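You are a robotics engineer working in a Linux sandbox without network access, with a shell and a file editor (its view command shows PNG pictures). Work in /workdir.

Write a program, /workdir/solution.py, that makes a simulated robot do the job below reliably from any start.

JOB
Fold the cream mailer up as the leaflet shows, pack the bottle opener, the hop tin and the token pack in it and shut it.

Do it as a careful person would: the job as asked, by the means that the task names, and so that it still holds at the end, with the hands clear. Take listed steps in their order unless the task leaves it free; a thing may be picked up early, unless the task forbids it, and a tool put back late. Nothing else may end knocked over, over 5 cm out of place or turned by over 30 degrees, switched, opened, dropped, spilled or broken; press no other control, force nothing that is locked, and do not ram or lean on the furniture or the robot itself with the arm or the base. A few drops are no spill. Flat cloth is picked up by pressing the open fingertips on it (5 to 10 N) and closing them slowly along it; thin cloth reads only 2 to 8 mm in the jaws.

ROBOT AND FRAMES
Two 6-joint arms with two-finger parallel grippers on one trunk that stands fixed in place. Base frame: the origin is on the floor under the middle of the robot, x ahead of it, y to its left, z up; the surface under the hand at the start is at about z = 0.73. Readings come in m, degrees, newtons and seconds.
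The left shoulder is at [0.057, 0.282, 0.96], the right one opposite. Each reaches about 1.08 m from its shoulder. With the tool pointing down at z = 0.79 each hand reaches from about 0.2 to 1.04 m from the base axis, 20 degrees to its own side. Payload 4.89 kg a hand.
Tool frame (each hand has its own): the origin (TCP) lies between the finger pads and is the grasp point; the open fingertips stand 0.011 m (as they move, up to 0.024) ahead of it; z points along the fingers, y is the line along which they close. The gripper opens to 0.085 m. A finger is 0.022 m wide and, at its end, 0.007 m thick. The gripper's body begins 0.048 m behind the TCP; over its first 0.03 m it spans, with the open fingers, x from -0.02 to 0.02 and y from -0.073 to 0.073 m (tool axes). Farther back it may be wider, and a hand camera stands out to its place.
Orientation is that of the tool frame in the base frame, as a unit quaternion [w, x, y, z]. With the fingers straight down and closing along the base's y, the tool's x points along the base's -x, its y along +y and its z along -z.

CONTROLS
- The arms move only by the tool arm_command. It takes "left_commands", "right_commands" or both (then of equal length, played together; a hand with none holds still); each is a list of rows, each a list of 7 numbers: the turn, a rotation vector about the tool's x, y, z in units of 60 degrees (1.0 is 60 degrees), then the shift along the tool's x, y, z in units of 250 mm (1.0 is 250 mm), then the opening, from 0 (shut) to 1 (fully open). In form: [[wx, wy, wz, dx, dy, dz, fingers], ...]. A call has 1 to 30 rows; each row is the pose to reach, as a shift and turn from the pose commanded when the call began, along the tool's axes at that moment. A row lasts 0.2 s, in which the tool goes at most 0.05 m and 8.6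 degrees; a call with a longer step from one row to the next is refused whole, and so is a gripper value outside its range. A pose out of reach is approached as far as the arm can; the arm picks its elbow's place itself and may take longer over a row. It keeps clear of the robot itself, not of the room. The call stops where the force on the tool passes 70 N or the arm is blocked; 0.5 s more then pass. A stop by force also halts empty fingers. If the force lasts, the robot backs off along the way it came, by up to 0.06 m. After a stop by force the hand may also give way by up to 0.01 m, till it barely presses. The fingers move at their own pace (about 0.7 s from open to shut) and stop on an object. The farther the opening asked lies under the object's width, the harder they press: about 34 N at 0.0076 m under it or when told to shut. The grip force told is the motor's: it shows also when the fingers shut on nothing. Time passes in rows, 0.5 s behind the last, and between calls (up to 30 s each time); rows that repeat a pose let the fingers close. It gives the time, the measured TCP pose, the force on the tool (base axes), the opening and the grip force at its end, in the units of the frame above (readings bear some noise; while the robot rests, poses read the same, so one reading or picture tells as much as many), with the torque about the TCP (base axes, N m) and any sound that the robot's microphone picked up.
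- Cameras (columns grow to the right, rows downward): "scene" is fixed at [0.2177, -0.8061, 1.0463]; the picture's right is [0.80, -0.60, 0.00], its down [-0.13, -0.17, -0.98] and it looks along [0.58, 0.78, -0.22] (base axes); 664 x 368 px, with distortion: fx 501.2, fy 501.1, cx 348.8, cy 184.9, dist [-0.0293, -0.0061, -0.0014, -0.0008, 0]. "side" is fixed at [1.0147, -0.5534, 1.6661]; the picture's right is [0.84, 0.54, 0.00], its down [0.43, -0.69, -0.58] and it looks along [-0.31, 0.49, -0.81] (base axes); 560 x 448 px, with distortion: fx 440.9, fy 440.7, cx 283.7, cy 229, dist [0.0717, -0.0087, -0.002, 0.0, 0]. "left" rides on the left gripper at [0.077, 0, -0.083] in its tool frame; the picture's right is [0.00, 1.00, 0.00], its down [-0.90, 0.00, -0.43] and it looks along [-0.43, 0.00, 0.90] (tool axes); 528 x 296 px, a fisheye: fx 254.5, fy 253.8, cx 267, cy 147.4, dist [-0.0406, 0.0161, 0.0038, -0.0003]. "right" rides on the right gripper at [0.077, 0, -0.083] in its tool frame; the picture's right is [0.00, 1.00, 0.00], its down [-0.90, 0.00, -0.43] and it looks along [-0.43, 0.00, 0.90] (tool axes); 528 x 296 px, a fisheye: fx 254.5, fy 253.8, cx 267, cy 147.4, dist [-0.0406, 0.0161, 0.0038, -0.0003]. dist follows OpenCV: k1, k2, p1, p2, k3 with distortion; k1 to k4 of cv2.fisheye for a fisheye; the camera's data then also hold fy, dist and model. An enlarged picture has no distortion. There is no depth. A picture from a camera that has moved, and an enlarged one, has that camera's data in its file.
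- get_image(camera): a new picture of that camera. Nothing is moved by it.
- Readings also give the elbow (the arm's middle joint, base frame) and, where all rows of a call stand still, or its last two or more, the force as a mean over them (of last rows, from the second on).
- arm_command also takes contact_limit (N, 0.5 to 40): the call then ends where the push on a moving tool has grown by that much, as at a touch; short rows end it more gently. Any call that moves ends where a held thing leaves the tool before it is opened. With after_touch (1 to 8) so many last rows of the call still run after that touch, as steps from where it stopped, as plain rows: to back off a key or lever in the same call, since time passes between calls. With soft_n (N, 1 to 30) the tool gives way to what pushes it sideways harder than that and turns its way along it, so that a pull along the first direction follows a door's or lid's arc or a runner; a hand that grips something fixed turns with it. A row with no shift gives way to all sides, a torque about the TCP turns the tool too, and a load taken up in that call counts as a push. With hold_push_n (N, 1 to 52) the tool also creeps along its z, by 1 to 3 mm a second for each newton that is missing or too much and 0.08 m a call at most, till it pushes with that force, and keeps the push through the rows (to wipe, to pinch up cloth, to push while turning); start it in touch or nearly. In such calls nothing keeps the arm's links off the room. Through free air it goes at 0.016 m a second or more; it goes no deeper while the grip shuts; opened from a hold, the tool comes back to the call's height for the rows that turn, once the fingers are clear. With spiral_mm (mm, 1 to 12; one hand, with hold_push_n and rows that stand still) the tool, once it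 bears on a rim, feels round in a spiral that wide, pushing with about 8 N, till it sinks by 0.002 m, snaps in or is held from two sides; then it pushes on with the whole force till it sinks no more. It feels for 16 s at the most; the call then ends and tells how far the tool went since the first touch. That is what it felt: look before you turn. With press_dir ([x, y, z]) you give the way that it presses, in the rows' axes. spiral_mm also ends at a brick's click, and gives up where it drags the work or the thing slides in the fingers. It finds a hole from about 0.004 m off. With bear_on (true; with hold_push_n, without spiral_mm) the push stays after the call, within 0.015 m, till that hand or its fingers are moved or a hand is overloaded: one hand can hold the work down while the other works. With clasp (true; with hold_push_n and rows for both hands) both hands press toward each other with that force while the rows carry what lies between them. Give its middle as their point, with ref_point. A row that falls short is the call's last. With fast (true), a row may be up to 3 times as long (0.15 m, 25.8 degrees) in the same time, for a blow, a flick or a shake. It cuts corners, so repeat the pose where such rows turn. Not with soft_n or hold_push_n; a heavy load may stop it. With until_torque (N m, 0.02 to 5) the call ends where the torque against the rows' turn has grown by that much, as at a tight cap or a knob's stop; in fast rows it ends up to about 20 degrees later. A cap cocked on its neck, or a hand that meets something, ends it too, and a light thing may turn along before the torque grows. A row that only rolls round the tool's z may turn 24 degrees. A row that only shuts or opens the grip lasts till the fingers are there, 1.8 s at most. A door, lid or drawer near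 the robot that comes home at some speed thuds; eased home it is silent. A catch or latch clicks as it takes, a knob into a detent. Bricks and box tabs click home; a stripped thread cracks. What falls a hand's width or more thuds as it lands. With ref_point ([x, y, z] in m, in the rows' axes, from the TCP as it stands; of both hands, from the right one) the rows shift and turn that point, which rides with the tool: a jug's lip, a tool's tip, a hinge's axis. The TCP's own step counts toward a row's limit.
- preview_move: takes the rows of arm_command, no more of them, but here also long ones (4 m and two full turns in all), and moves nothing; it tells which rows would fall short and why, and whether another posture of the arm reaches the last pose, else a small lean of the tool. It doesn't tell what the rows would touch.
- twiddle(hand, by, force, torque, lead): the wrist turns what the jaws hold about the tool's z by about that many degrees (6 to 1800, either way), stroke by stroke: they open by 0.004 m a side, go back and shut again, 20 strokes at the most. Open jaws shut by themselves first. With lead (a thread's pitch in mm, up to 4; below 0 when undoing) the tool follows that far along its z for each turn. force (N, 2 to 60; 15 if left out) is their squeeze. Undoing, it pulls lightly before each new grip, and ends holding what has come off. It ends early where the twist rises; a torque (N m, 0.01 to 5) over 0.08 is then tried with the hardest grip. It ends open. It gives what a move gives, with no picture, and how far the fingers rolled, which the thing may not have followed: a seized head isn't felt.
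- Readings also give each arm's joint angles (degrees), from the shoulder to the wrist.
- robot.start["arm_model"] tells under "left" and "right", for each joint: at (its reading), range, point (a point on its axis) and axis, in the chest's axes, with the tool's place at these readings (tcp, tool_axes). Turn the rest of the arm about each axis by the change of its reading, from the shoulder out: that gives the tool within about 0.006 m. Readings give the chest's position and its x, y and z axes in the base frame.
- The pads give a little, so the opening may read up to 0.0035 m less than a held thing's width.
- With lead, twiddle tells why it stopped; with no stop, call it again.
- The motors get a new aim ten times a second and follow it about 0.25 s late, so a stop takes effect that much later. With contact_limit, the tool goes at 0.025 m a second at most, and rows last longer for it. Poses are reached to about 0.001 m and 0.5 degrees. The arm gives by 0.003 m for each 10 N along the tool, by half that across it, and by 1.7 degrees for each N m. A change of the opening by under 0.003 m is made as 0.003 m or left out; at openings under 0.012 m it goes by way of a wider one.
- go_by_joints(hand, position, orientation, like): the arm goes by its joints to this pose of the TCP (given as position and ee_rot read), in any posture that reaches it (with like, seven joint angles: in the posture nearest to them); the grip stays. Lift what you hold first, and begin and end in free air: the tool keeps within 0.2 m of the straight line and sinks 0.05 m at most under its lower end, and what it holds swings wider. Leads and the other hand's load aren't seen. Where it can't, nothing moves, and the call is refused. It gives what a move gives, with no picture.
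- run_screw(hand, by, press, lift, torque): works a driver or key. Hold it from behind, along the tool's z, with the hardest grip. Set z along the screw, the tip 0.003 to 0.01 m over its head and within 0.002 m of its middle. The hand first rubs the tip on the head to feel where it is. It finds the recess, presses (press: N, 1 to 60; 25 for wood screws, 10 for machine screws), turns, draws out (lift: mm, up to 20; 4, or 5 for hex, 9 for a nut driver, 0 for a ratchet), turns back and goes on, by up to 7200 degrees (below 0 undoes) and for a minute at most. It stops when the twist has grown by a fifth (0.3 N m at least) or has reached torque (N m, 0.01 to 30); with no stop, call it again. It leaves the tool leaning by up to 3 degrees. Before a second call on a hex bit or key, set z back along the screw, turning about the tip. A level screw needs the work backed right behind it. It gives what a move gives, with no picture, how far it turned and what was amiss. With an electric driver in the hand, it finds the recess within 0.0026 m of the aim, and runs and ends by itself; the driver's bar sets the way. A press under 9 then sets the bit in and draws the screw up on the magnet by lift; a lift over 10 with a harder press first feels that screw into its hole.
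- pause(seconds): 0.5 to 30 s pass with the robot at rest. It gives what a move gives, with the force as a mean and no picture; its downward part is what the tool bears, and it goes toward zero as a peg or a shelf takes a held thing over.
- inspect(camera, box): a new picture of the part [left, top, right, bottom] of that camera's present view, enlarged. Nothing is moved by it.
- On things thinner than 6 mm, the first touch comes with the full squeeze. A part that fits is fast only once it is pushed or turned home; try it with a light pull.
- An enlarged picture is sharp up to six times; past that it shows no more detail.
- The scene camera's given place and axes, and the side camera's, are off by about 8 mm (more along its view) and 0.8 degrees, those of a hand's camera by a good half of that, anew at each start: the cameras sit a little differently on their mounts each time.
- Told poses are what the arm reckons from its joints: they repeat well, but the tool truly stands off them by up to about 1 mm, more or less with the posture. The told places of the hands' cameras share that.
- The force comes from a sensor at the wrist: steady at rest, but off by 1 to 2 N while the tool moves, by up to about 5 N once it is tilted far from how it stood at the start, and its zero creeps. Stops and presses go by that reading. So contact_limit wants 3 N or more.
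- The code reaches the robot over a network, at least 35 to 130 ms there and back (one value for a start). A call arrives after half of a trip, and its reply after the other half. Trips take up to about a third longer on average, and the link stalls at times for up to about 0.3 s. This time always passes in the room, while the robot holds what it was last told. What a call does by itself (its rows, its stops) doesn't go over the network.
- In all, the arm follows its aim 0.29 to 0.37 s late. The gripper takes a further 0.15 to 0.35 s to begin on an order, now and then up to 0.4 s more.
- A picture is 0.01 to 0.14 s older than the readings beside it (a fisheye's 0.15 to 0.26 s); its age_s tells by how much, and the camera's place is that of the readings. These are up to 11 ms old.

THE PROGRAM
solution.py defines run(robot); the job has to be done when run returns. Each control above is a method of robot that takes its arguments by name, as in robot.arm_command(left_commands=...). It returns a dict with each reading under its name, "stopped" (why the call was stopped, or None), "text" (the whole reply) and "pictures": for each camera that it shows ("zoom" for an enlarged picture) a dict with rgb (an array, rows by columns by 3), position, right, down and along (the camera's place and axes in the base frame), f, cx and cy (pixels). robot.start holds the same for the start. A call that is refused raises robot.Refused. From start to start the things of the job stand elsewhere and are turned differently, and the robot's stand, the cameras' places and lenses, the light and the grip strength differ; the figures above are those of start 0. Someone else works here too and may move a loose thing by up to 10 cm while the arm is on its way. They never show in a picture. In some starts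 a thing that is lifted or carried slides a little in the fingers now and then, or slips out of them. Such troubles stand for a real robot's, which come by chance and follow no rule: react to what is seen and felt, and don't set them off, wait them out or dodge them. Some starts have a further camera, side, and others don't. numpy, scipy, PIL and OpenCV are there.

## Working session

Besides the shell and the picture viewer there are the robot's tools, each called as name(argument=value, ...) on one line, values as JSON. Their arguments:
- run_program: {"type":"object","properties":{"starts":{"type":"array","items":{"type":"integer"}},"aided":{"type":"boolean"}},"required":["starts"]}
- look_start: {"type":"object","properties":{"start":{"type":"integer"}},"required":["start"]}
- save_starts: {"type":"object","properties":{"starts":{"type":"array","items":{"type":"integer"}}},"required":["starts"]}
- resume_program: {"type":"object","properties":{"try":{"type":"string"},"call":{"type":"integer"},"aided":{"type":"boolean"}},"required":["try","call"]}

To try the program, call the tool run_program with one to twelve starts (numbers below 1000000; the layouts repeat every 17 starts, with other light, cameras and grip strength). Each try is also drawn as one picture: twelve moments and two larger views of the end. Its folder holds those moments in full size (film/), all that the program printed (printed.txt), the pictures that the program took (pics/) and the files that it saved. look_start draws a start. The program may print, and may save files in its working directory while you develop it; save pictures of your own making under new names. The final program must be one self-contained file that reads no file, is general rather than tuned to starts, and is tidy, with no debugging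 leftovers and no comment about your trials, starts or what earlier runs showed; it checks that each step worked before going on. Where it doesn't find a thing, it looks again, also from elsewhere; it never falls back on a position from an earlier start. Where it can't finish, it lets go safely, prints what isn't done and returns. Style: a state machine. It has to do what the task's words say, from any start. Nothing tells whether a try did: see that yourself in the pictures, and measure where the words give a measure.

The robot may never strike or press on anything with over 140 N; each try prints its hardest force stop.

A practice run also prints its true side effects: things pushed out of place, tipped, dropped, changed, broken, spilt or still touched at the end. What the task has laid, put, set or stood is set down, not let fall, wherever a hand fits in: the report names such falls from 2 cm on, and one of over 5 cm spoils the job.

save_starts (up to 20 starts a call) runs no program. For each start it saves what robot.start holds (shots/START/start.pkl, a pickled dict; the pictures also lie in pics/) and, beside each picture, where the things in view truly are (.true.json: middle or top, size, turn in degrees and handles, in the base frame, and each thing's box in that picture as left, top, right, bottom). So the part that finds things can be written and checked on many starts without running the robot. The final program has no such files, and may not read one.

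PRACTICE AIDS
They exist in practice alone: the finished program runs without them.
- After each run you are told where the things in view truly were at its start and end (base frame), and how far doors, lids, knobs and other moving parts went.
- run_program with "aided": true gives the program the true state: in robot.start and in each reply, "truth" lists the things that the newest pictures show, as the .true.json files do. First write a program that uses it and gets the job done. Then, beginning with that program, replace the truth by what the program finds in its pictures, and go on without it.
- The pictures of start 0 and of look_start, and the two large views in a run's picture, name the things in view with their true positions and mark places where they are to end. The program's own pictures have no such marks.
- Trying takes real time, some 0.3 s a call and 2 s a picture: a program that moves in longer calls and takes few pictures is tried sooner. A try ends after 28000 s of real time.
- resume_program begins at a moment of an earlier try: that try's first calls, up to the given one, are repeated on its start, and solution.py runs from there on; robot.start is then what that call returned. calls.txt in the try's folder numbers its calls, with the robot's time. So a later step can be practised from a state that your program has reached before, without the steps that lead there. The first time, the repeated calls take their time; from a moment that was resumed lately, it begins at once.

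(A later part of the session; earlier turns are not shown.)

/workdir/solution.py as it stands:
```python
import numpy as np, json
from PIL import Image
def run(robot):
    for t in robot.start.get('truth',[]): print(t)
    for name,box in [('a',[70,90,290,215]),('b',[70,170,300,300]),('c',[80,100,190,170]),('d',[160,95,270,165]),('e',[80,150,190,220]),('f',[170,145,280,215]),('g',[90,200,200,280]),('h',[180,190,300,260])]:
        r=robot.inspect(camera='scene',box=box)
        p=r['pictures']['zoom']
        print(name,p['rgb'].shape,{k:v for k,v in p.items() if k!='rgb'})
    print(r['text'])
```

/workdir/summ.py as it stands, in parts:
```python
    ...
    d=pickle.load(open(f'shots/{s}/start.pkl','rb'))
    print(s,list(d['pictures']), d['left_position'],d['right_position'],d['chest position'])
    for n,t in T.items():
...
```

```bash
cd /workdir; ls runs runs/002_start11 runs/002_start11/pics; cat runs/002_start11/calls.txt; cat > mont.py <<'E'
import sys,glob
from PIL import Image, ImageDraw
def mont(files,out,cols=2,scale=1.0):
    ims=[Image.open(f).convert('RGB') for f in files]
    ims=[m.resize((int(m.width*scale),int(m.height*scale)),Image.LANCZOS) for m in ims]
    w=max(m.width for m in ims);h=max(m.height for m in ims)
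    rows=(len(ims)+cols-1)//cols
    W=Image.new('RGB',(w*cols,h*rows))
    d=ImageDraw.Draw(W)
    for i,(m,f) in enumerate(zip(ims,files)):
        W.paste(m,((i%cols)*w,(i//cols)*h)); d.text(((i%cols)*w+3,(i//cols)*h+2),f.split('/')[-1],fill=(255,255,0))
    W.save(out)
if __name__=='__main__':
    mont(sys.argv[4:],sys.argv[1],int(sys.argv[2]),float(sys.argv[3]))
E
python3 mont.py m.png 2 1 $(ls runs/002_start11/pics/*zoom*.png)
```

```text
runs:
002_start11

runs/002_start11:
calls.txt
film
film.png
pics
printed.txt
solution.py

runs/002_start11/pics:
000_left.json
000_left.png
000_right.json
000_right.png
000_scene.json
000_scene.png
000_side.json
000_side.png
001_zoom.json
001_zoom.png
002_zoom.json
002_zoom.png
003_zoom.json
003_zoom.png
004_zoom.json
004_zoom.png
005_zoom.json
005_zoom.png
006_zoom.json
006_zoom.png
007_zoom.json
007_zoom.png
008_zoom.json
008_zoom.png
1 0.1 s inspect
2 0.2 s inspect
3 0.3 s inspect
4 0.4 s inspect
5 0.5 s inspect
6 0.6 s inspect
7 0.7 s inspect
8 0.8 s inspect
```

View /workdir/m.png

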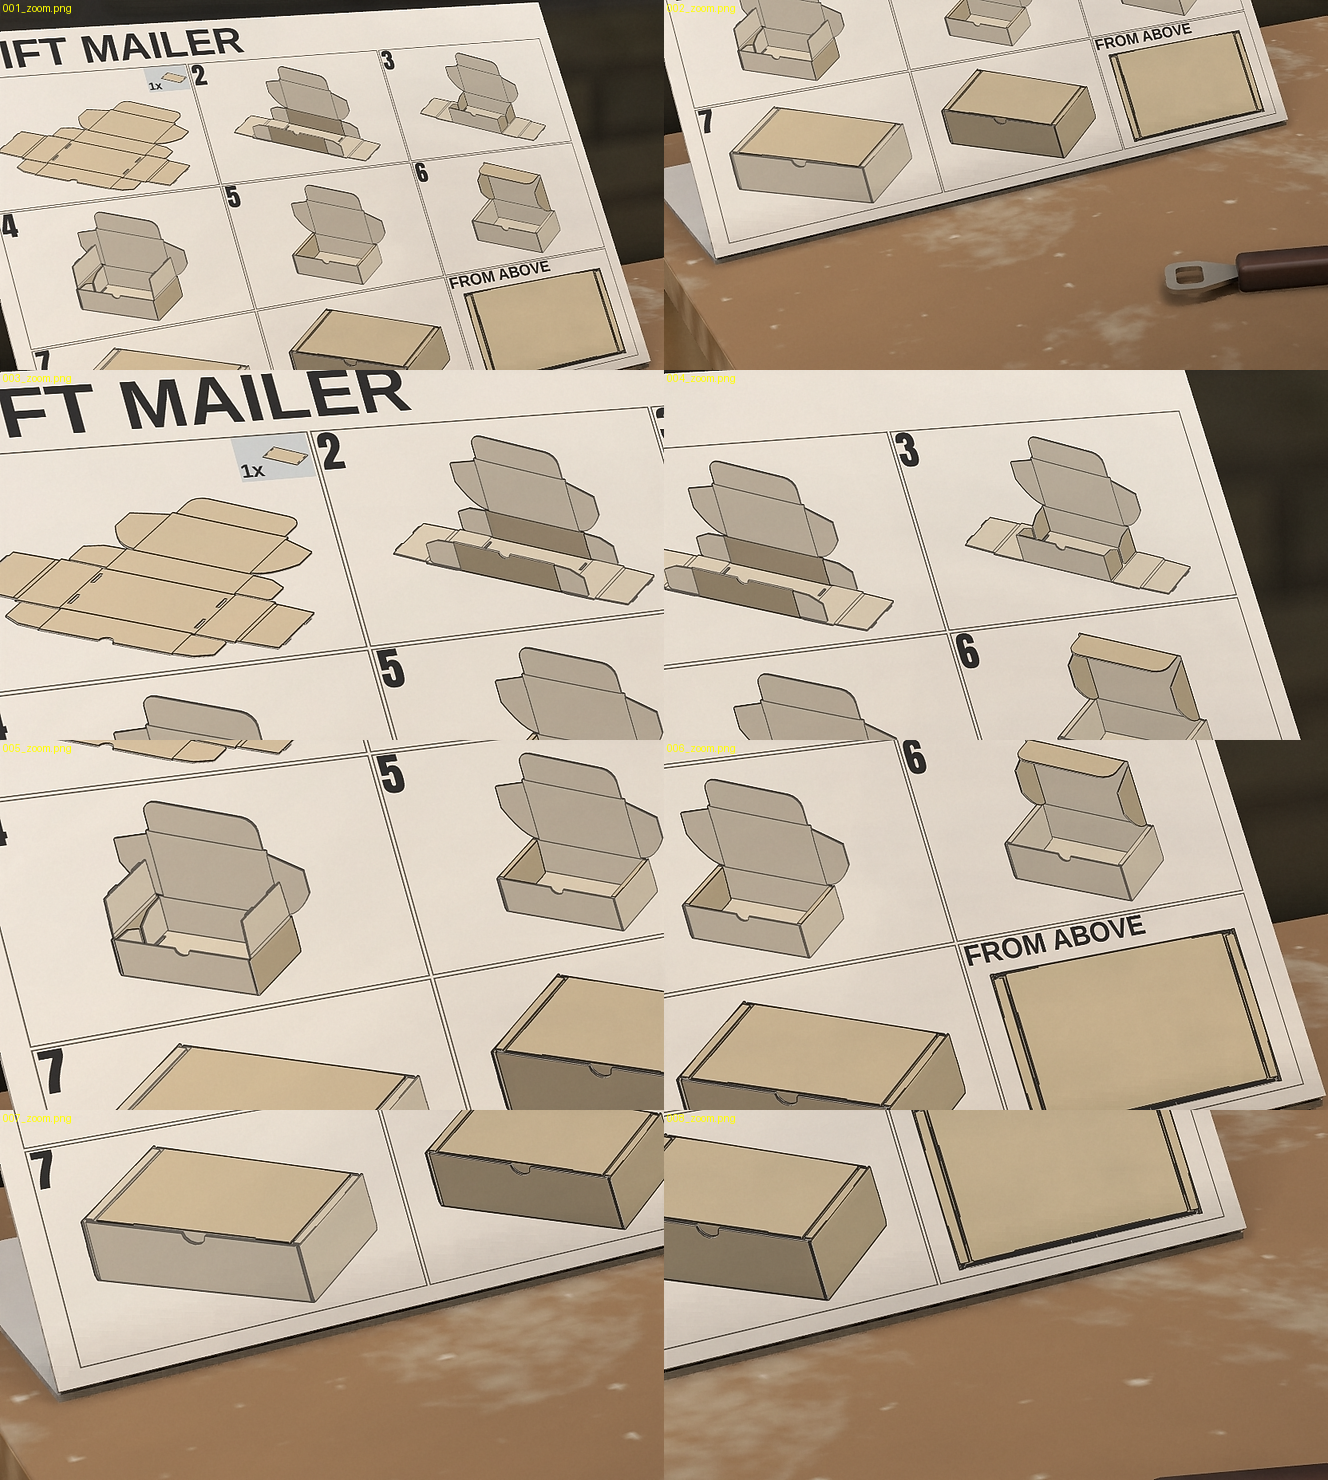

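```bash
cd /workdir; cat > geo.py <<'E'
import json,glob,pickle,numpy as np,collections
A=collections.defaultdict(lambda: collections.defaultdict(list))
for s in range(17):
    T={}
    for f in glob.glob(f'shots/{s}/pics/*.true.json'):
        for t in json.load(open(f))['things']: T[t['name']]=t
    c=np.array(T['cream mailer']['centre']); 
    # yaw refine
    y=np.radians(T['cream mailer']['yaw'])
    far=[n for n in ['cream mailer tuck flap','cream mailer lid'] if n in T]
    if far:
        d=np.array(T[far[0]]['centre'])-c; y=np.arctan2(d[1],d[0])-np.pi/2
    R=np.array([[np.cos(y),np.sin(y),0],[-np.sin(y),np.cos(y),0],[0,0,1]])
    for n,t in T.items():
        if n.startswith('cream'):
            for k in ['centre','pivot','top']:
                if k in t: A[n][k].append(R@(np.array(t[k])-c))
            if 'handles' in t: A[n]['h'].append(R@(np.array(t['handles'][0])-c))
            if 'axis' in t: A[n]['axis'].append(R@np.array(t['axis'])/1000)
for n in sorted(A):
    print(n, {k:(np.round(np.mean(v,0)*1000,1).tolist(),len(v)) for k,v in A[n].items()})
E
python3 geo.py
cat > top.py <<'E'
import pickle,numpy as np,cv2,sys
def proj(p,P):
    d=P-p['position']; x=d@p['right'];y=d@p['down'];z=d@p['along']
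    if p.get('model')=='fisheye':
        r=np.hypot(x,y)+1e-12;t=np.arctan2(r,z);k=p['dist'];td=t*(1+k[0]*t**2+k[1]*t**4+k[2]*t**6+k[3]*t**8)
        return np.stack([p['f']*td*x/r+p['cx'],p['fy']*td*y/r+p['cy']],-1)
    x=x/z;y=y/z
    if 'dist' in p:
        k=p['dist'];r2=x*x+y*y;s=1+k[0]*r2+k[1]*r2**2+k[4]*r2**3
        x,y=x*s+2*k[2]*x*y+k[3]*(r2+2*x*x),y*s+k[2]*(r2+2*y*y)+2*k[3]*x*y
    u=np.stack([p['f']*x+p['cx'],p.get('fy',p['f'])*y+p['cy']],-1); u[z<0.05]=-1
    return u
if __name__=='__main__':
  out=[]
  for s in range(17):
    d=pickle.load(open(f'shots/{s}/start.pkl','rb'))
    X,Y=np.meshgrid(np.arange(1.4,0.2,-0.004),np.arange(0.8,-0.8,-0.004),indexing='ij')
    P=np.stack([X,Y,X*0+0.73],-1)
    p=d['pictures']['side'];u=proj(p,P).astype(np.float32)
    im=cv2.remap(p['rgb'],u[...,0],u[...,1],cv2.INTER_LINEAR)
    for x in np.arange(0.4,1.3,0.2): cv2.line(im,(0,int((1.4-x)/0.004)),(400,int((1.4-x)/0.004)),(0,255,255),1)
    cv2.line(im,(200,0),(200,300),(0,255,255),1)
    cv2.putText(im,str(s),(5,20),0,0.7,(255,255,0),2)
    out.append(im[:300,:400])
  while len(out)%4: out.append(out[0]*0)
  cv2.imwrite('m.png',np.vstack([np.hstack(out[i:i+4]) for i in range(0,len(out),4)])[...,::-1])
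E
python3 top.py
```

```text
cream mailer {'centre': ([0.0, 0.0, 0.0], 17)}
cream mailer back wall {'centre': ([0.1, 93.4, 0.0], 10), 'pivot': ([0.1, 61.6, 0.0], 10), 'axis': ([1.0, -0.0, 0.0], 10)}
cream mailer front wall {'centre': ([-0.0, -92.9, 0.0], 11), 'pivot': ([-0.1, -61.7, 0.0], 11), 'axis': ([-1.0, 0.0, 0.0], 11)}
cream mailer inside {'top': ([-0.0, 4.2, 2.0], 17)}
cream mailer left back ear {'centre': ([-127.2, 92.0, 0.0], 14), 'pivot': ([-99.7, 94.1, 0.0], 14), 'h': ([-149.1, 87.9, 0.0], 14), 'axis': ([0.0, 1.0, 0.0], 14)}
cream mailer left front ear {'centre': ([-127.4, -91.4, 0.0], 13), 'pivot': ([-99.8, -93.6, 0.0], 13), 'h': ([-149.3, -87.4, 0.0], 13), 'axis': ([0.0, 1.0, 0.0], 13)}
cream mailer left inner wall {'centre': ([-204.1, 0.3, 0.0], 16), 'pivot': ([-173.1, 0.4, 0.0], 16), 'h': ([-227.3, 0.2, 0.0], 16), 'axis': ([0.0, 1.0, 0.0], 16)}
cream mailer left lid wing {'centre': ([-115.0, 185.6, 0.0], 10), 'pivot': ([-91.6, 183.1, 0.0], 10), 'h': ([-137.6, 198.6, 0.0], 10), 'axis': ([0.0, 1.0, 0.0], 10)}
cream mailer left outer wall {'centre': ([-134.9, 0.1, 0.0], 14), 'pivot': ([-103.2, 0.3, 0.0], 14), 'axis': ([0.0, 1.0, 0.0], 14)}
cream mailer left wall top {'centre': ([-169.7, 0.4, 0.0], 15), 'pivot': ([-166.3, 0.3, 0.0], 15), 'axis': ([0.0, 1.0, 0.0], 15)}
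cream mailer lid {'centre': ([0.2, 184.6, 0.0], 8), 'pivot': ([-0.0, 124.5, 0.0], 8), 'axis': ([1.0, -0.0, 0.0], 8)}
cream mailer right back ear {'centre': ([127.6, 91.8, 0.0], 11), 'pivot': ([100.2, 93.7, 0.0], 11), 'h': ([149.8, 87.8, 0.0], 11), 'axis': ([-0.0, -1.0, 0.0], 11)}
cream mailer right front ear {'centre': ([127.3, -91.6, 0.0], 10), 'pivot': ([100.0, -93.7, 0.0], 10), 'h': ([149.4, -87.9, 0.0], 10), 'axis': ([-0.0, -1.0, 0.0], 10)}
cream mailer right inner wall {'centre': ([204.3, -0.5, 0.0], 9), 'pivot': ([173.4, -0.4, 0.0], 9), 'h': ([227.6, -0.6, 0.0], 9), 'axis': ([-0.0, -1.0, 0.0], 9)}
cream mailer right lid wing {'centre': ([115.9, 185.4, 0.0], 12), 'pivot': ([92.4, 182.8, 0.0], 12), 'h': ([138.4, 198.1, 0.0], 12), 'axis': ([-0.0, -1.0, 0.0], 12)}
cream mailer right outer wall {'centre': ([135.2, -0.0, 0.0], 11), 'pivot': ([103.4, -0.1, 0.0], 11), 'axis': ([-0.0, -1.0, 0.0], 11)}
cream mailer right wall top {'centre': ([170.2, -0.2, 0.0], 11), 'pivot': ([166.4, -0.2, 0.0], 11), 'axis': ([-0.0, -1.0, 0.0], 11)}
cream mailer tuck flap {'centre': ([0.0, 272.2, 0.0], 7), 'pivot': ([-0.0, 243.9, 0.0], 7), 'h': ([0.1, 292.5, 0.0], 7), 'axis': ([1.0, -0.0, 0.0], 7)}
```

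View /workdir/m.png

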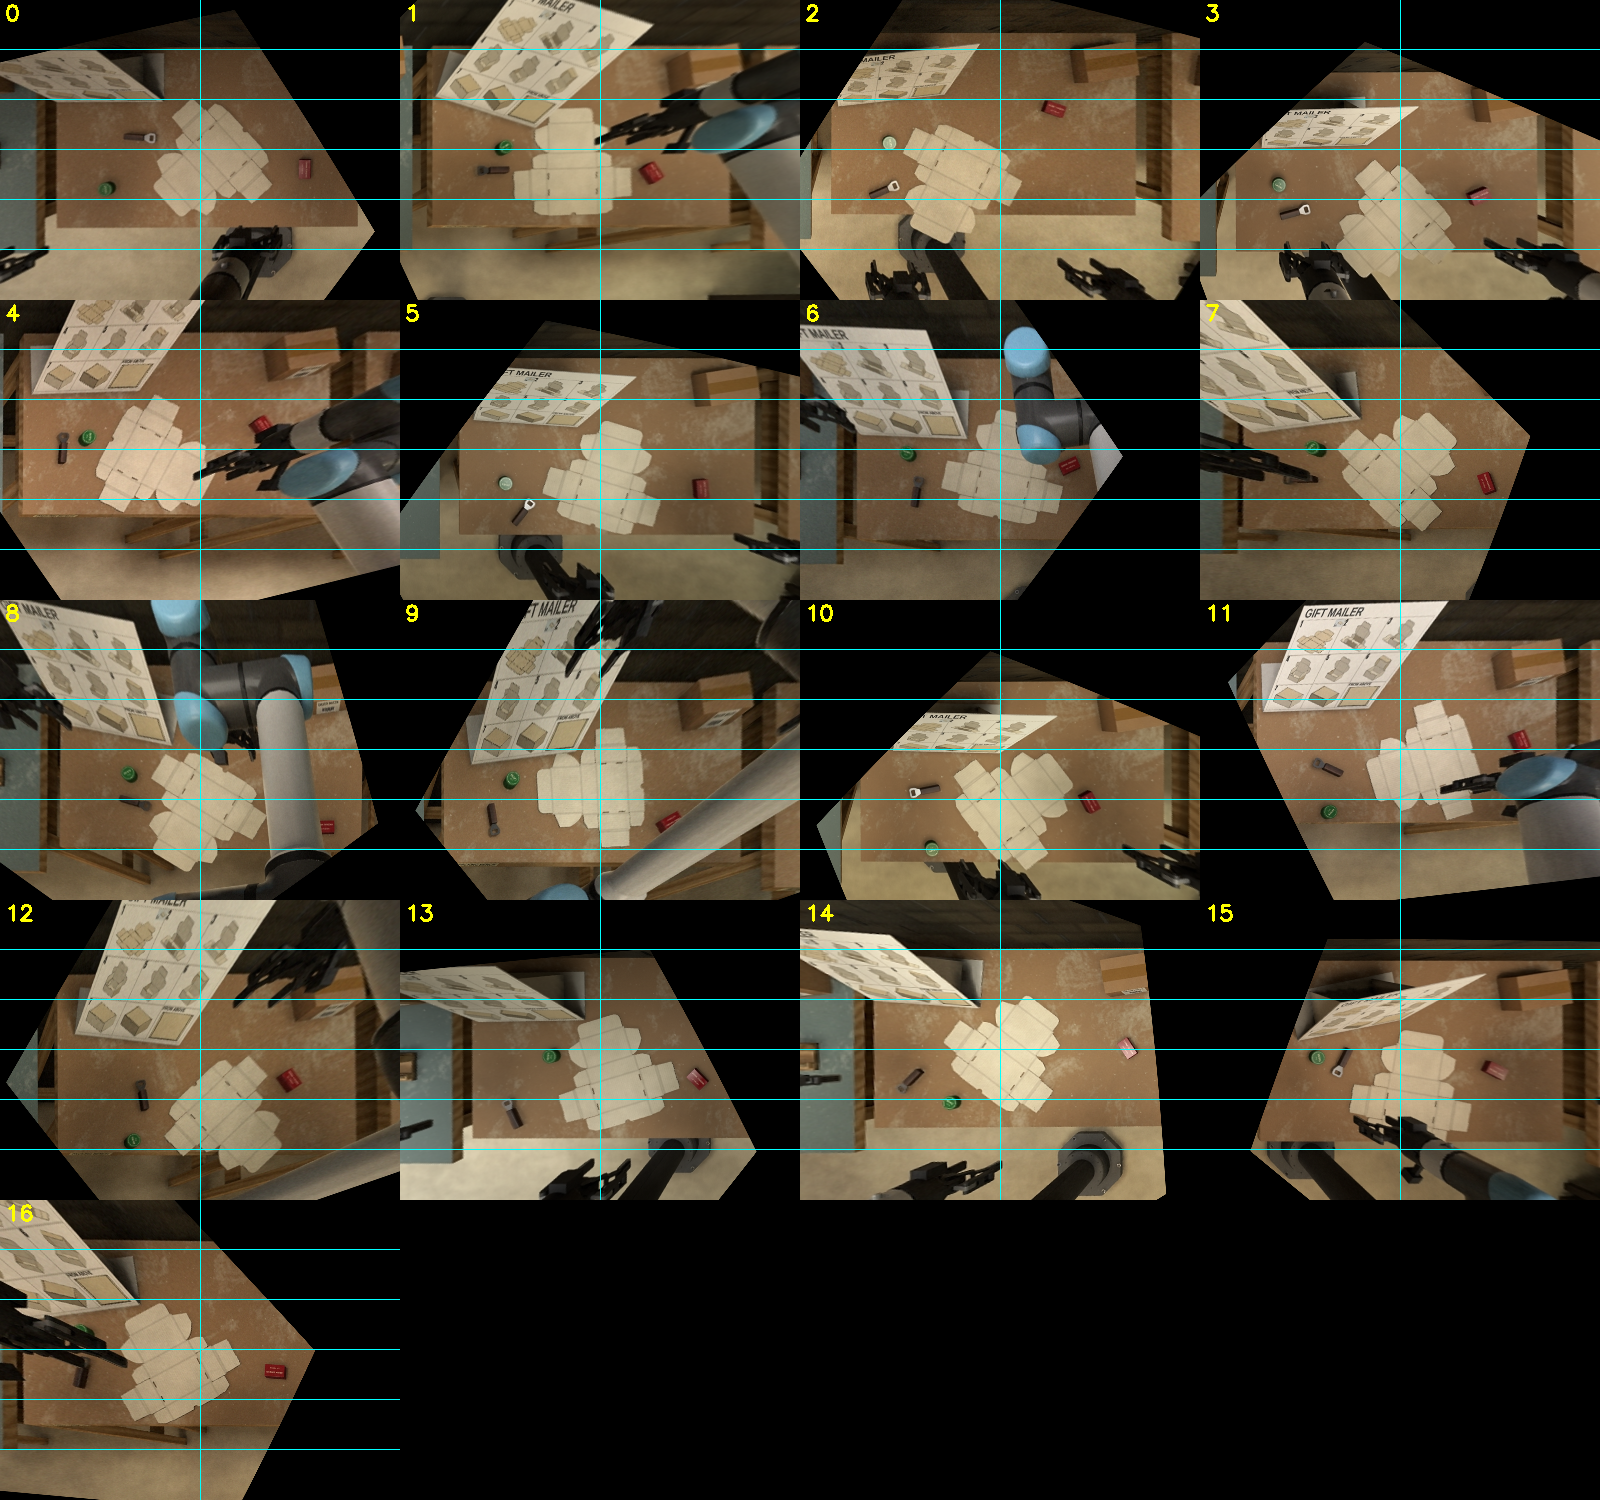

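```bash
cd /workdir; mkdir -p dev; cat > dev/lib.py <<'E'
import numpy as np, cv2, json, time
from scipy.spatial.transform import Rotation as Rot
np.set_printoptions(precision=4,suppress=True,linewidth=200)
DOWN=np.diag([-1.,1,-1])
Z=np.array([0,0,1.])
def rv(axis,deg): 
    a=np.array(axis,float); return Rot.from_rotvec(a/np.linalg.norm(a)*np.radians(deg)).as_matrix()
def rz(deg): return rv(Z,deg)
def unit(a): a=np.array(a,float); return a/np.linalg.norm(a)
def qmat(q): return Rot.from_quat([q[1],q[2],q[3],q[0]]).as_matrix()
def matq(R): q=Rot.from_matrix(R).as_quat(); return [q[3],q[0],q[1],q[2]]
def lean(R,toward,deg):
    """tool z leans toward the horizontal direction"""
    return rv(np.cross(-Z,unit(toward)),deg)@R
def proj(p,P):
    d=np.asarray(P,float)-p['position']; x=d@p['right'];y=d@p['down'];z=d@p['along']
    if p.get('model')=='fisheye':
        r=np.hypot(x,y)+1e-12;t=np.arctan2(r,z);k=p['dist'];td=t*(1+k[0]*t**2+k[1]*t**4+k[2]*t**6+k[3]*t**8)
        return np.stack([p['f']*td*x/r+p['cx'],p['fy']*td*y/r+p['cy']],-1)
    x=x/z;y=y/z
    if 'dist' in p:
        k=p['dist'];r2=x*x+y*y;s=1+k[0]*r2+k[1]*r2**2+k[4]*r2**3
        x,y=x*s+2*k[2]*x*y+k[3]*(r2+2*x*x),y*s+k[2]*(r2+2*y*y)+2*k[3]*x*y
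    return np.stack([p['f']*x+p['cx'],p.get('fy',p['f'])*y+p['cy']],-1)
class Bot:
    def __init__(s,robot):
        s.r=robot; s.last=robot.start; s.cmd={}; s.T={}; s.n=0; s.cams=dict(robot.start.get('pictures',{}))
        s.take(robot.start)
        for h in ('left','right'):
            s.sync(h); s.cmd[h][2]=min(1,s.last[h+'_opening']/0.085)
    def take(s,r):
        if 'left_position' in r: s.last=r
        for t in r.get('truth',[]): s.T[t['name'].replace('cream mailer ','')]=t
        for c,p in r.get('pictures',{}).items():
            if c!='zoom': s.cams[c]=p
        return r
    def pos(s,h): return np.array(s.last[h+'_position'],float)
    def rot(s,h): return qmat(s.last[h+'_ee_rot'])
    def F(s,h): return np.array(s.last[h+'_contact_force'],float)
    def sync(s,h):
        g=s.cmd[h][2] if h in s.cmd else 1
        s.cmd[h]=[s.pos(h),s.rot(h),g]
    def dense(s,h,wps,step,turn):
        p,R,g=s.cmd[h]; out=[]
        for w in wps:
            p1=p if w[0] is None else np.array(w[0],float); R1=R if len(w)<2 or w[1] is None else w[1]; g1=g if len(w)<3 or w[2] is None else w[2]
            w_=Rot.from_matrix(R.T@R1).as_rotvec()
            n=int(max(1,np.ceil(np.linalg.norm(p1-p)/step-1e-6),np.ceil(np.degrees(np.linalg.norm(w_))/turn-1e-6)))
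            for i in range(1,n+1): out.append([p+(p1-p)*i/n,R@Rot.from_rotvec(w_*i/n).as_matrix(),g1])
            p,R,g=p1,R1,g1
        return out
    def go(s,step=0.04,turn=8,**kw):
        paths={h:s.dense(h,kw.pop(h),step,turn) for h in ('left','right') if h in kw}
        n=max(len(v) for v in paths.values())
        for h,v in paths.items(): paths[h]=v+[v[-1]]*(n-len(v))
        for i in range(0,n,30):
            a=dict(kw)
            for h,v in paths.items():
                p0,R0,_=s.cmd[h]
                a[h+'_commands']=[[*map(float,np.degrees(Rot.from_matrix(R0.T@R).as_rotvec())/60),*map(float,R0.T@(p-p0)/0.25),float(g)] for p,R,g in v[i:i+30]]
            r=s.take(s.r.arm_command(**a)); s.n+=1
            for h,v in paths.items():
                s.cmd[h]=list(v[min(i+29,n-1)])
                if r['stopped'] or 'hold_push_n' in kw or 'soft_n' in kw: s.sync(h)
            if r['stopped']:
                if 'contact_limit' not in kw: print('STOP',r['stopped'])
                return r
        return r
    def mv(s,h,p=None,R=None,g=None,**kw): return s.go(**{h:[(p,R,g)]},**kw)
    def zoom(s,cam,P,half,name=None):
        p=s.cams[cam]; u=proj(p,P); H,W=p['rgb'].shape[:2]
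        w=half*p['f']/np.linalg.norm(np.array(P)-p['position']); hh=w*H/W
        box=[int(max(0,u[0]-w)),int(max(0,u[1]-hh)),int(min(W,u[0]+w)),int(min(H,u[1]+hh))]
        r=s.take(s.r.inspect(camera=cam,box=box)); s.n+=1
        if name: cv2.imwrite('z_%s.png'%name,r['pictures']['zoom']['rgb'][...,::-1])
        return r['pictures']['zoom']
    def ang(s): 
        return ' '.join('%s=%.0f'%(''.join(w[0] for w in k.split()) if ' ' in k else k,t['now']) for k,t in sorted(s.T.items()) if 'now' in t)
    def rep(s,tag,*hs):
        print(s.n,tag,*['%s p%s F%s o%.1f'%(h[0],np.round(s.pos(h)*1000,1),np.round(s.F(h),1),s.last[h+'_opening']*1000) for h in hs])
E
cat > mk.sh <<'E'
#!/bin/bash
cat dev/lib.py "$@" > solution.py
E
chmod +x mk.sh
cat > dev/e1.py <<'E'
def run(robot):
    b=Bot(robot); c=np.array(b.T['cream mailer']['centre']); M=rz(b.T['cream mailer']['yaw'])
    W=lambda u,v,z=0: c*[1,1,0]+M@np.array([u,v,z])/1000+[0,0,.73]
    b.mv('left',[0.5,0.5,1.0])
    R=lean(DOWN,[-1,0,0],25)
    r=b.mv('right',W(0,60,0)+[0.03,0,0.33],R)
    print(r['text']); print(list(r),list(r['pictures']))
    b.take(robot.get_image(camera='right'))
    for i,(u,v) in enumerate([(-120,-50),(120,-50),(-120,80),(120,80),(-80,220),(80,220)]):
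        b.zoom('right',W(u,v),0.14,'a%d'%i)
    b.mv('right',W(0,0,60),DOWN,0)
    r=b.mv('right',W(0,0,10),contact_limit=4,step=0.003); b.rep('base','right'); print(r['stopped'])
    r=b.take(robot.pause(seconds=1)); b.rep('base','right')
    b.zoom('scene',W(0,0,50),0.12,'f0')
    b.mv('right',W(0,0,40)); b.mv('right',W(-190,-100,40))
    r=b.mv('right',W(-190,-100,10),contact_limit=4,step=0.003); b.rep('table','right')
    r=b.take(robot.pause(seconds=1)); b.rep('table','right')
    b.mv('right',W(-190,-100,40))
    cam=b.cams['scene']; P=cam['position']+cam['along']*0.45; P[2]=cam['position'][2]
    P=np.array([0.62,0.45,0.93])
    b.mv('right',[0.55,-0.2,1.0])
    d=P-cam['position']; az=np.degrees(np.arctan2(d[1],d[0])); print(az,cam['position'])
    for i,(yaw,g) in enumerate([(az,0),(az,0.3),(az,1),(az+90,0)]):
        b.mv('left',P,rz(yaw)@DOWN,g); b.mv('left'); b.rep('pose','left'); print(b.rot('left'))
        b.zoom('scene',P+[0,0,0.03],0.16,'g%d'%i)
        b.zoom('scene',P+[0,0,0.0],0.06,'h%d'%i)
    print(b.ang())
E
./mk.sh dev/e1.py
```

```text
(no output)
```

run_program(starts=[1], aided=true)

```text
start 1: the program ran to its end; ended at 36 s after 35 calls; force stops 0; side effects: none; picture: runs/003_start1/film.png
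truly, at the start (base frame, m): cream mailer middle [0.666, 0.11, 0.731], turned -88.0 degrees; bottle opener middle [0.716, 0.437, 0.739], turned 91.0 degrees; cream mailer inside top [0.67, 0.11, 0.733], turned -88.0 degrees; hop tin middle [0.805, 0.394, 0.739], turned -58.0 degrees; token pack middle [0.705, -0.196, 0.739], turned -145.0 degrees; cream mailer left inner wall middle [0.66, 0.314, 0.731], turned to 0.0 degrees (shut 90.0, open 0.0); cream mailer left wall top middle [0.661, 0.279, 0.731], turned to 0.0 degrees (shut 90.0, open 0.0); cream mailer right front ear middle [0.578, -0.02, 0.731], turned to -0.0 degrees (shut 90.0, open 0.0); cream mailer left outer wall middle [0.662, 0.245, 0.731], turned to 0.0 degrees (shut 90.0, open 0.0); cream mailer right wall top middle [0.671, -0.06, 0.731], turned to 0.0 degrees (shut 90.0, open 0.0); cream mailer left front ear middle [0.57, 0.234, 0.731], turned to -0.0 degrees (shut 90.0, open 0.0); cream mailer right inner wall middle [0.672, -0.095, 0.731], turned to 0.0 degrees (shut 90.0, open 0.0); cream mailer left back ear middle [0.754, 0.24, 0.731], turned to 0.0 degrees (shut 90.0, open 0.0); cream mailer right outer wall middle [0.67, -0.025, 0.731], turned to 0.0 degrees (shut 90.0, open 0.0); cream mailer front wall middle [0.573, 0.107, 0.731], turned to 0.0 degrees (shut 90.0, open 0.0); cream mailer left lid wing middle [0.848, 0.23, 0.731], turned to 0.0 degrees (shut 90.0, open 0.0)
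truly, at the end (base frame, m): cream mailer middle [0.666, 0.11, 0.731], turned -88.0 degrees; bottle opener middle [0.716, 0.437, 0.739], turned 91.0 degrees; cream mailer inside top [0.67, 0.11, 0.733], turned -88.0 degrees; hop tin middle [0.805, 0.394, 0.739], turned -58.0 degrees; token pack middle [0.705, -0.196, 0.739], turned -145.0 degrees; cream mailer left inner wall middle [0.66, 0.314, 0.732], turned to -0.0 degrees (shut 90.0, open 0.0); cream mailer left wall top middle [0.661, 0.28, 0.732], turned to -0.0 degrees (shut 90.0, open 0.0); cream mailer left outer wall middle [0.662, 0.245, 0.732], turned to 0.0 degrees (shut 90.0, open 0.0); cream mailer left front ear middle [0.571, 0.234, 0.732], turned to -0.0 degrees (shut 90.0, open 0.0); cream mailer right inner wall middle [0.672, -0.094, 0.732], turned to -0.0 degrees (shut 90.0, open 0.0); cream mailer left back ear middle [0.754, 0.24, 0.732], turned to 0.0 degrees (shut 90.0, open 0.0); cream mailer right front ear middle [0.578, -0.02, 0.732], turned to 0.0 degrees (shut 90.0, open 0.0); cream mailer right wall top middle [0.671, -0.06, 0.732], turned to -0.0 degrees (shut 90.0, open 0.0); cream mailer right outer wall middle [0.67, -0.025, 0.732], turned to 0.0 degrees (shut 90.0, open 0.0); cream mailer left lid wing middle [0.848, 0.231, 0.732], turned to 0.0 degrees (shut 90.0, open 0.0); cream mailer right back ear middle [0.762, -0.015, 0.732], turned to 0.0 degrees (shut 90.0, open 0.0)
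truly, parts that move: cream mailer left inner wall turns from 90 (shut) to 0 (open) degrees: 0 at the start, 0 to 0 on the way, -0 at the end; cream mailer left wall top turns from 90 (shut) to 0 (open) degrees: 0 at the start, 0 to 0 on the way, -0 at the end; cream mailer right front ear turns from 90 (shut) to 0 (open) degrees: -0 at the start, -0 to -0 on the way, 0 at the end; cream mailer left outer wall turns from 90 (shut) to 0 (open) degrees: 0 at the start, 0 to 0 on the way, 0 at the end; cream mailer right wall top turns from 90 (shut) to 0 (open) degrees: 0 at the start, 0 to 0 on the way, -0 at the end; cream mailer left front ear turns from 90 (shut) to 0 (open) degrees: -0 at the start, -0 to -0 on the way, -0 at the end; cream mailer right inner wall turns from 90 (shut) to 0 (open) degrees: 0 at the start, 0 to 0 on the way, -0 at the end; cream mailer left back ear turns from 90 (shut) to 0 (open) degrees: 0 at the start, 0 to 0 on the way, 0 at the end
clock: 3.6
left_position: [0.4995, 0.5001, 1.0004]
left_ee_rot: [-0.002, -0.002, 1.0, -0.002]
left_contact_force: [-0.1, -0.3, 0.1]
left_moment: [0.04, 0.0, 0.0]
left_opening: 0.0853
left_grasp_force: 0.2
left_joint angles: [-27.8, -5.2, 0.0, 116.2, 110.7, 89.9, -27.6]
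left_elbow: [0.029, 0.3961, 1.383]
right_position: [0.6877, 0.0511, 1.0626]
right_ee_rot: [-0.143, 0.0, 0.99, 0.002]
right_contact_force: [-1.0, 0.1, 1.1]
right_moment: [-0.03, -0.17, 0.03]
right_opening: 0.0853
right_grasp_force: 0.1
right_joint angles: [24.8, 62.2, 0.0, 3.4, 50.6, 83.0, 23.9]
right_elbow: [0.3981, -0.2559, 1.1581]
right hand out of reach, approached as far as the arm can: row 5 (row 5: joint 3 at its end (1 is at the shoulder); short by 0.015 m and 1.0 degrees)
right joints allow a turn about the tool's z of: [150.0, -200.0]
chest position: [-0.0001, -0.0, 0.9598]
chest axes: [[1.0, 0.0001, 0.0002], [-0.0001, 1.0, 0.0001], [-0.0002, -0.0001, 1.0]]
['stopped', 'text', 'clock', 'left_position', 'left_ee_rot', 'left_contact_force', 'left_moment', 'left_opening', 'left_grasp_force', 'left_joint angles', 'left_elbow', 'right_position', 'right_ee_rot', 'right_contact_force', 'right_moment', 'right_opening', 'right_grasp_force', 'right_joint angles', 'right_elbow', 'right hand out of reach, approached as far as the arm can', "right joints allow a turn about the tool's z of", 'chest position', 'chest axes', 'truth', 'pictures'] []
10 base r p[643.1  49.4 758.1] F[0.5 0.7 1.1] o0.0
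stopped in row 11 (right hand): the force on the tool changed by as much as was asked; the commanded pose now lies on the row's line, as far along as the tool got
10 base r p[643.   49.4 758.1] F[0.2 0.1 0.7] o0.0
14 table r p[559.  295.8 755.5] F[ 0.1 -0.1  0.9] o0.0
14 table r p[559.  295.8 755.5] F[0.6 0.5 0.2] o0.0
-99.230223385478 [0.7209 1.0709 1.28  ]
18 pose l p[619.7 450.  930.4] F[-0.3 -0.1  0.4] o0.0
[[ 0.1579  0.9875 -0.0011]
 [ 0.9875 -0.1579  0.0043]
 [ 0.0041 -0.0017 -1.    ]]
22 pose l p[619.7 450.  930.3] F[-0.1  0.1  0.4] o26.0
[[ 0.1579  0.9875 -0.0011]
 [ 0.9875 -0.1579  0.0043]
 [ 0.0041 -0.0017 -1.    ]]
26 pose l p[619.7 450.  930.3] F[0.  0.1 0.2] o85.3
[[ 0.1579  0.9875 -0.0011]
 [ 0.9875 -0.1579  0.0043]
 [ 0.0041 -0.0017 -1.    ]]
30 pose l p[619.5 450.  930.3] F[ 0.  -0.5  0.1] o0.0
[[-0.9875  0.1575 -0.002 ]
 [ 0.1575  0.9875  0.0002]
 [ 0.002  -0.0002 -1.    ]]
bw=0 fw=0 lbe=0 lfe=-0 liw=-0 llw=0 low=0 lwt=-0 lid=-0 rbe=0 rfe=0 riw=-0 rlw=0 row=0 rwt=-0
```

```bash
cd /workdir; ls runs/003_start1 runs/003_start1/pics | tr '\n' ' '; python3 mont.py m.png 4 0.75 runs/003_start1/z_g*.png runs/003_start1/z_h*.png;  python3 mont.py m2.png 2 1 runs/003_start1/z_a*.png runs/003_start1/z_f0.png
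```

```text
runs/003_start1: calls.txt film film.png pics printed.txt solution.py z_a0.png z_a1.png z_a2.png z_a3.png z_a4.png z_a5.png z_f0.png z_g0.png z_g1.png z_g2.png z_g3.png z_h0.png z_h1.png z_h2.png z_h3.png  runs/003_start1/pics: 000_left.json 000_left.png 000_right.json 000_right.png 000_scene.json 000_scene.png 000_side.json 000_side.png 003_right.json 003_right.png 004_zoom.json 004_zoom.png 005_zoom.json 005_zoom.png 006_zoom.json 006_zoom.png 007_zoom.json 007_zoom.png 008_zoom.json 008_zoom.png 009_zoom.json 009_zoom.png 014_zoom.json 014_zoom.png 026_zoom.json 026_zoom.png 027_zoom.json 027_zoom.png 030_zoom.json 030_zoom.png 031_zoom.json 031_zoom.png 035_zoom.json 035_zoom.png 036_zoom.json 036_zoom.png 040_zoom.json 040_zoom.png 041_zoom.json 041_zoom.png 
```

View /workdir/m.png

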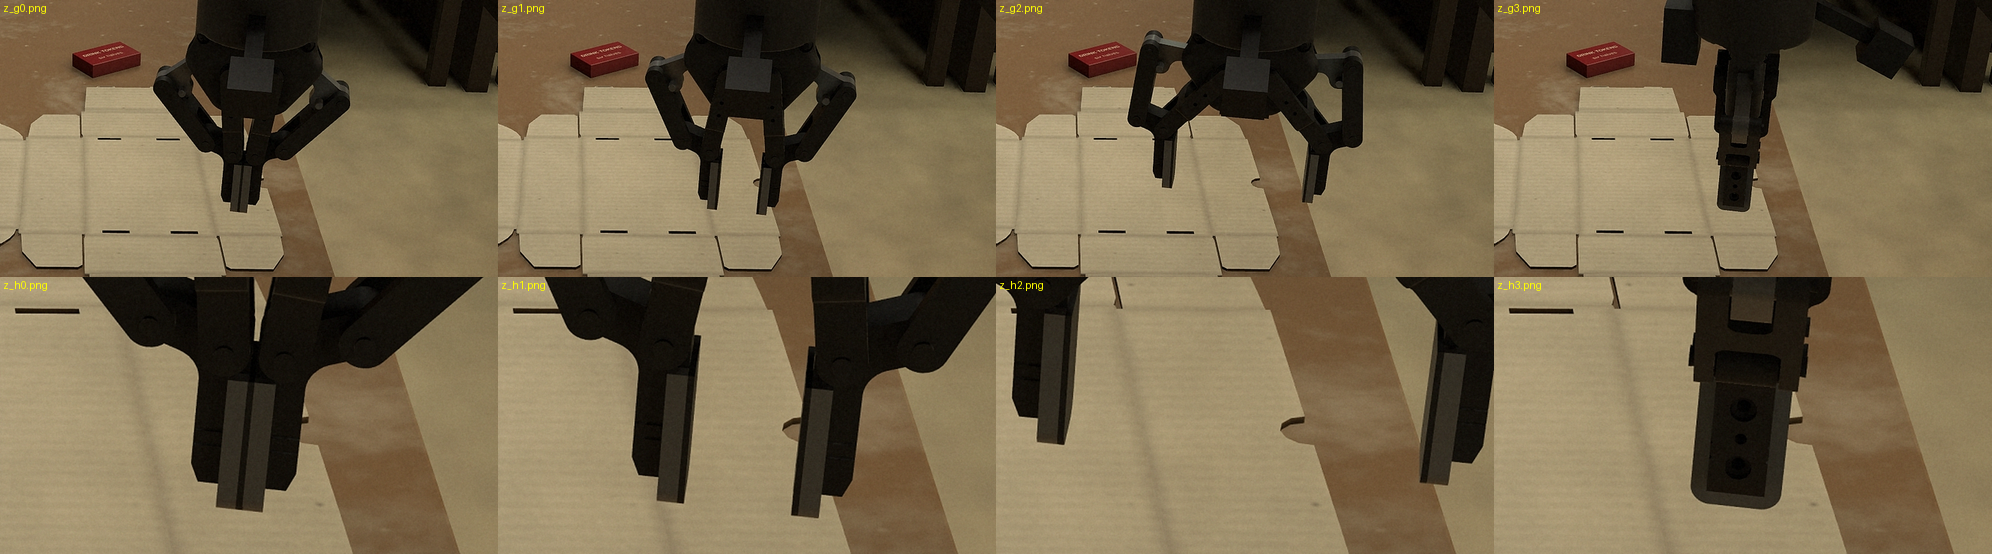

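View /workdir/m2.png

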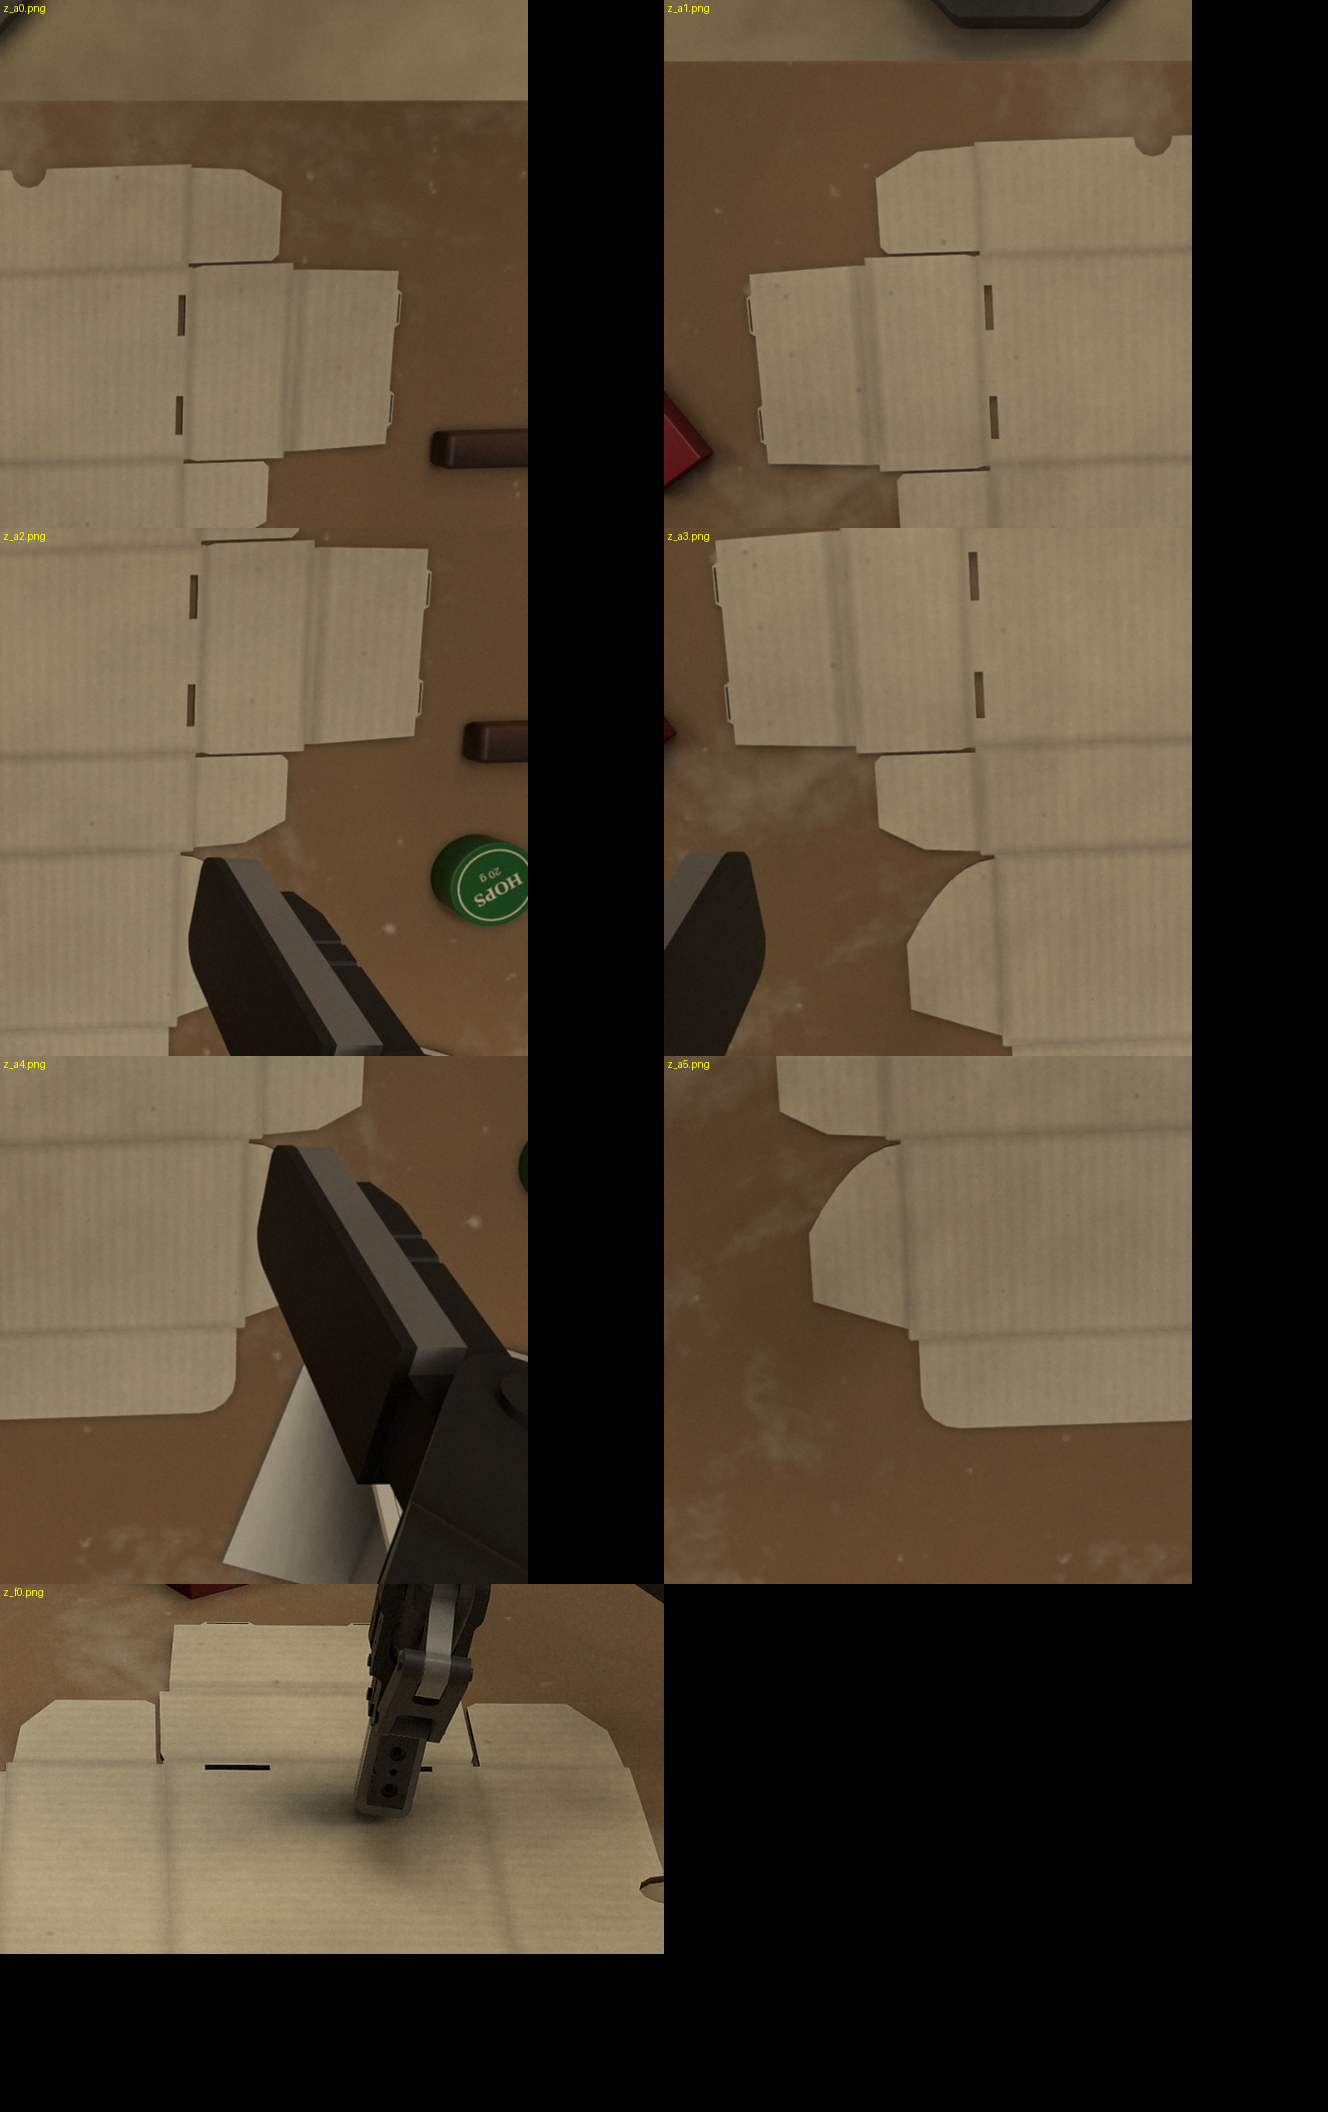

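```bash
cd /workdir; cat > dev/util.py <<'E'
import json,numpy as np,cv2
exec(open('/workdir/dev/lib.py').read())
def load(f):
    p=json.load(open(f.replace('.png','.json')))
    for k in ('position','right','down','along','dist'):
        if k in p: p[k]=np.array(p[k],float)
    p['rgb']=cv2.imread(f)[...,::-1].copy(); return p
E
cat > t.py <<'E'
exec(open('dev/util.py').read())
c=np.array([0.666,0.110,0.733]); M=rz(-87.9)
S=4
U,V=np.meshgrid(np.arange(-10,250,1/S),np.arange(320,-140,-1/S))
P=c+np.stack([U,V,U*0],-1)@M.T/1000
out=np.zeros(U.shape+(3,),np.uint8)
for n in (9,5,7):
    p=load(f'runs/003_start1/pics/00{n}_zoom.png'); u=proj(p,P).astype(np.float32)
    im=cv2.remap(p['rgb'],u[...,0],u[...,1],cv2.INTER_CUBIC); m=(u>2).all(-1)&(u<525).all(-1)
    out[m]=im[m]
out=np.clip(out*1.5,0,255).astype(np.uint8)
for x in range(0,250,20):
    cv2.line(out,((x+10)*S,0),((x+10)*S,3000),(0,120,255),1); cv2.putText(out,str(x),((x+10)*S+2,12),0,0.45,(255,255,0))
for y in range(-140,320,20):
    cv2.line(out,(0,(320-y)*S),(3000,(320-y)*S),(0,120,255),1); cv2.putText(out,str(y),(2,(320-y)*S-2),0,0.45,(255,255,0))
cv2.imwrite('m.png',out[...,::-1])
E
python3 t.py
```

```text
(no output)
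```

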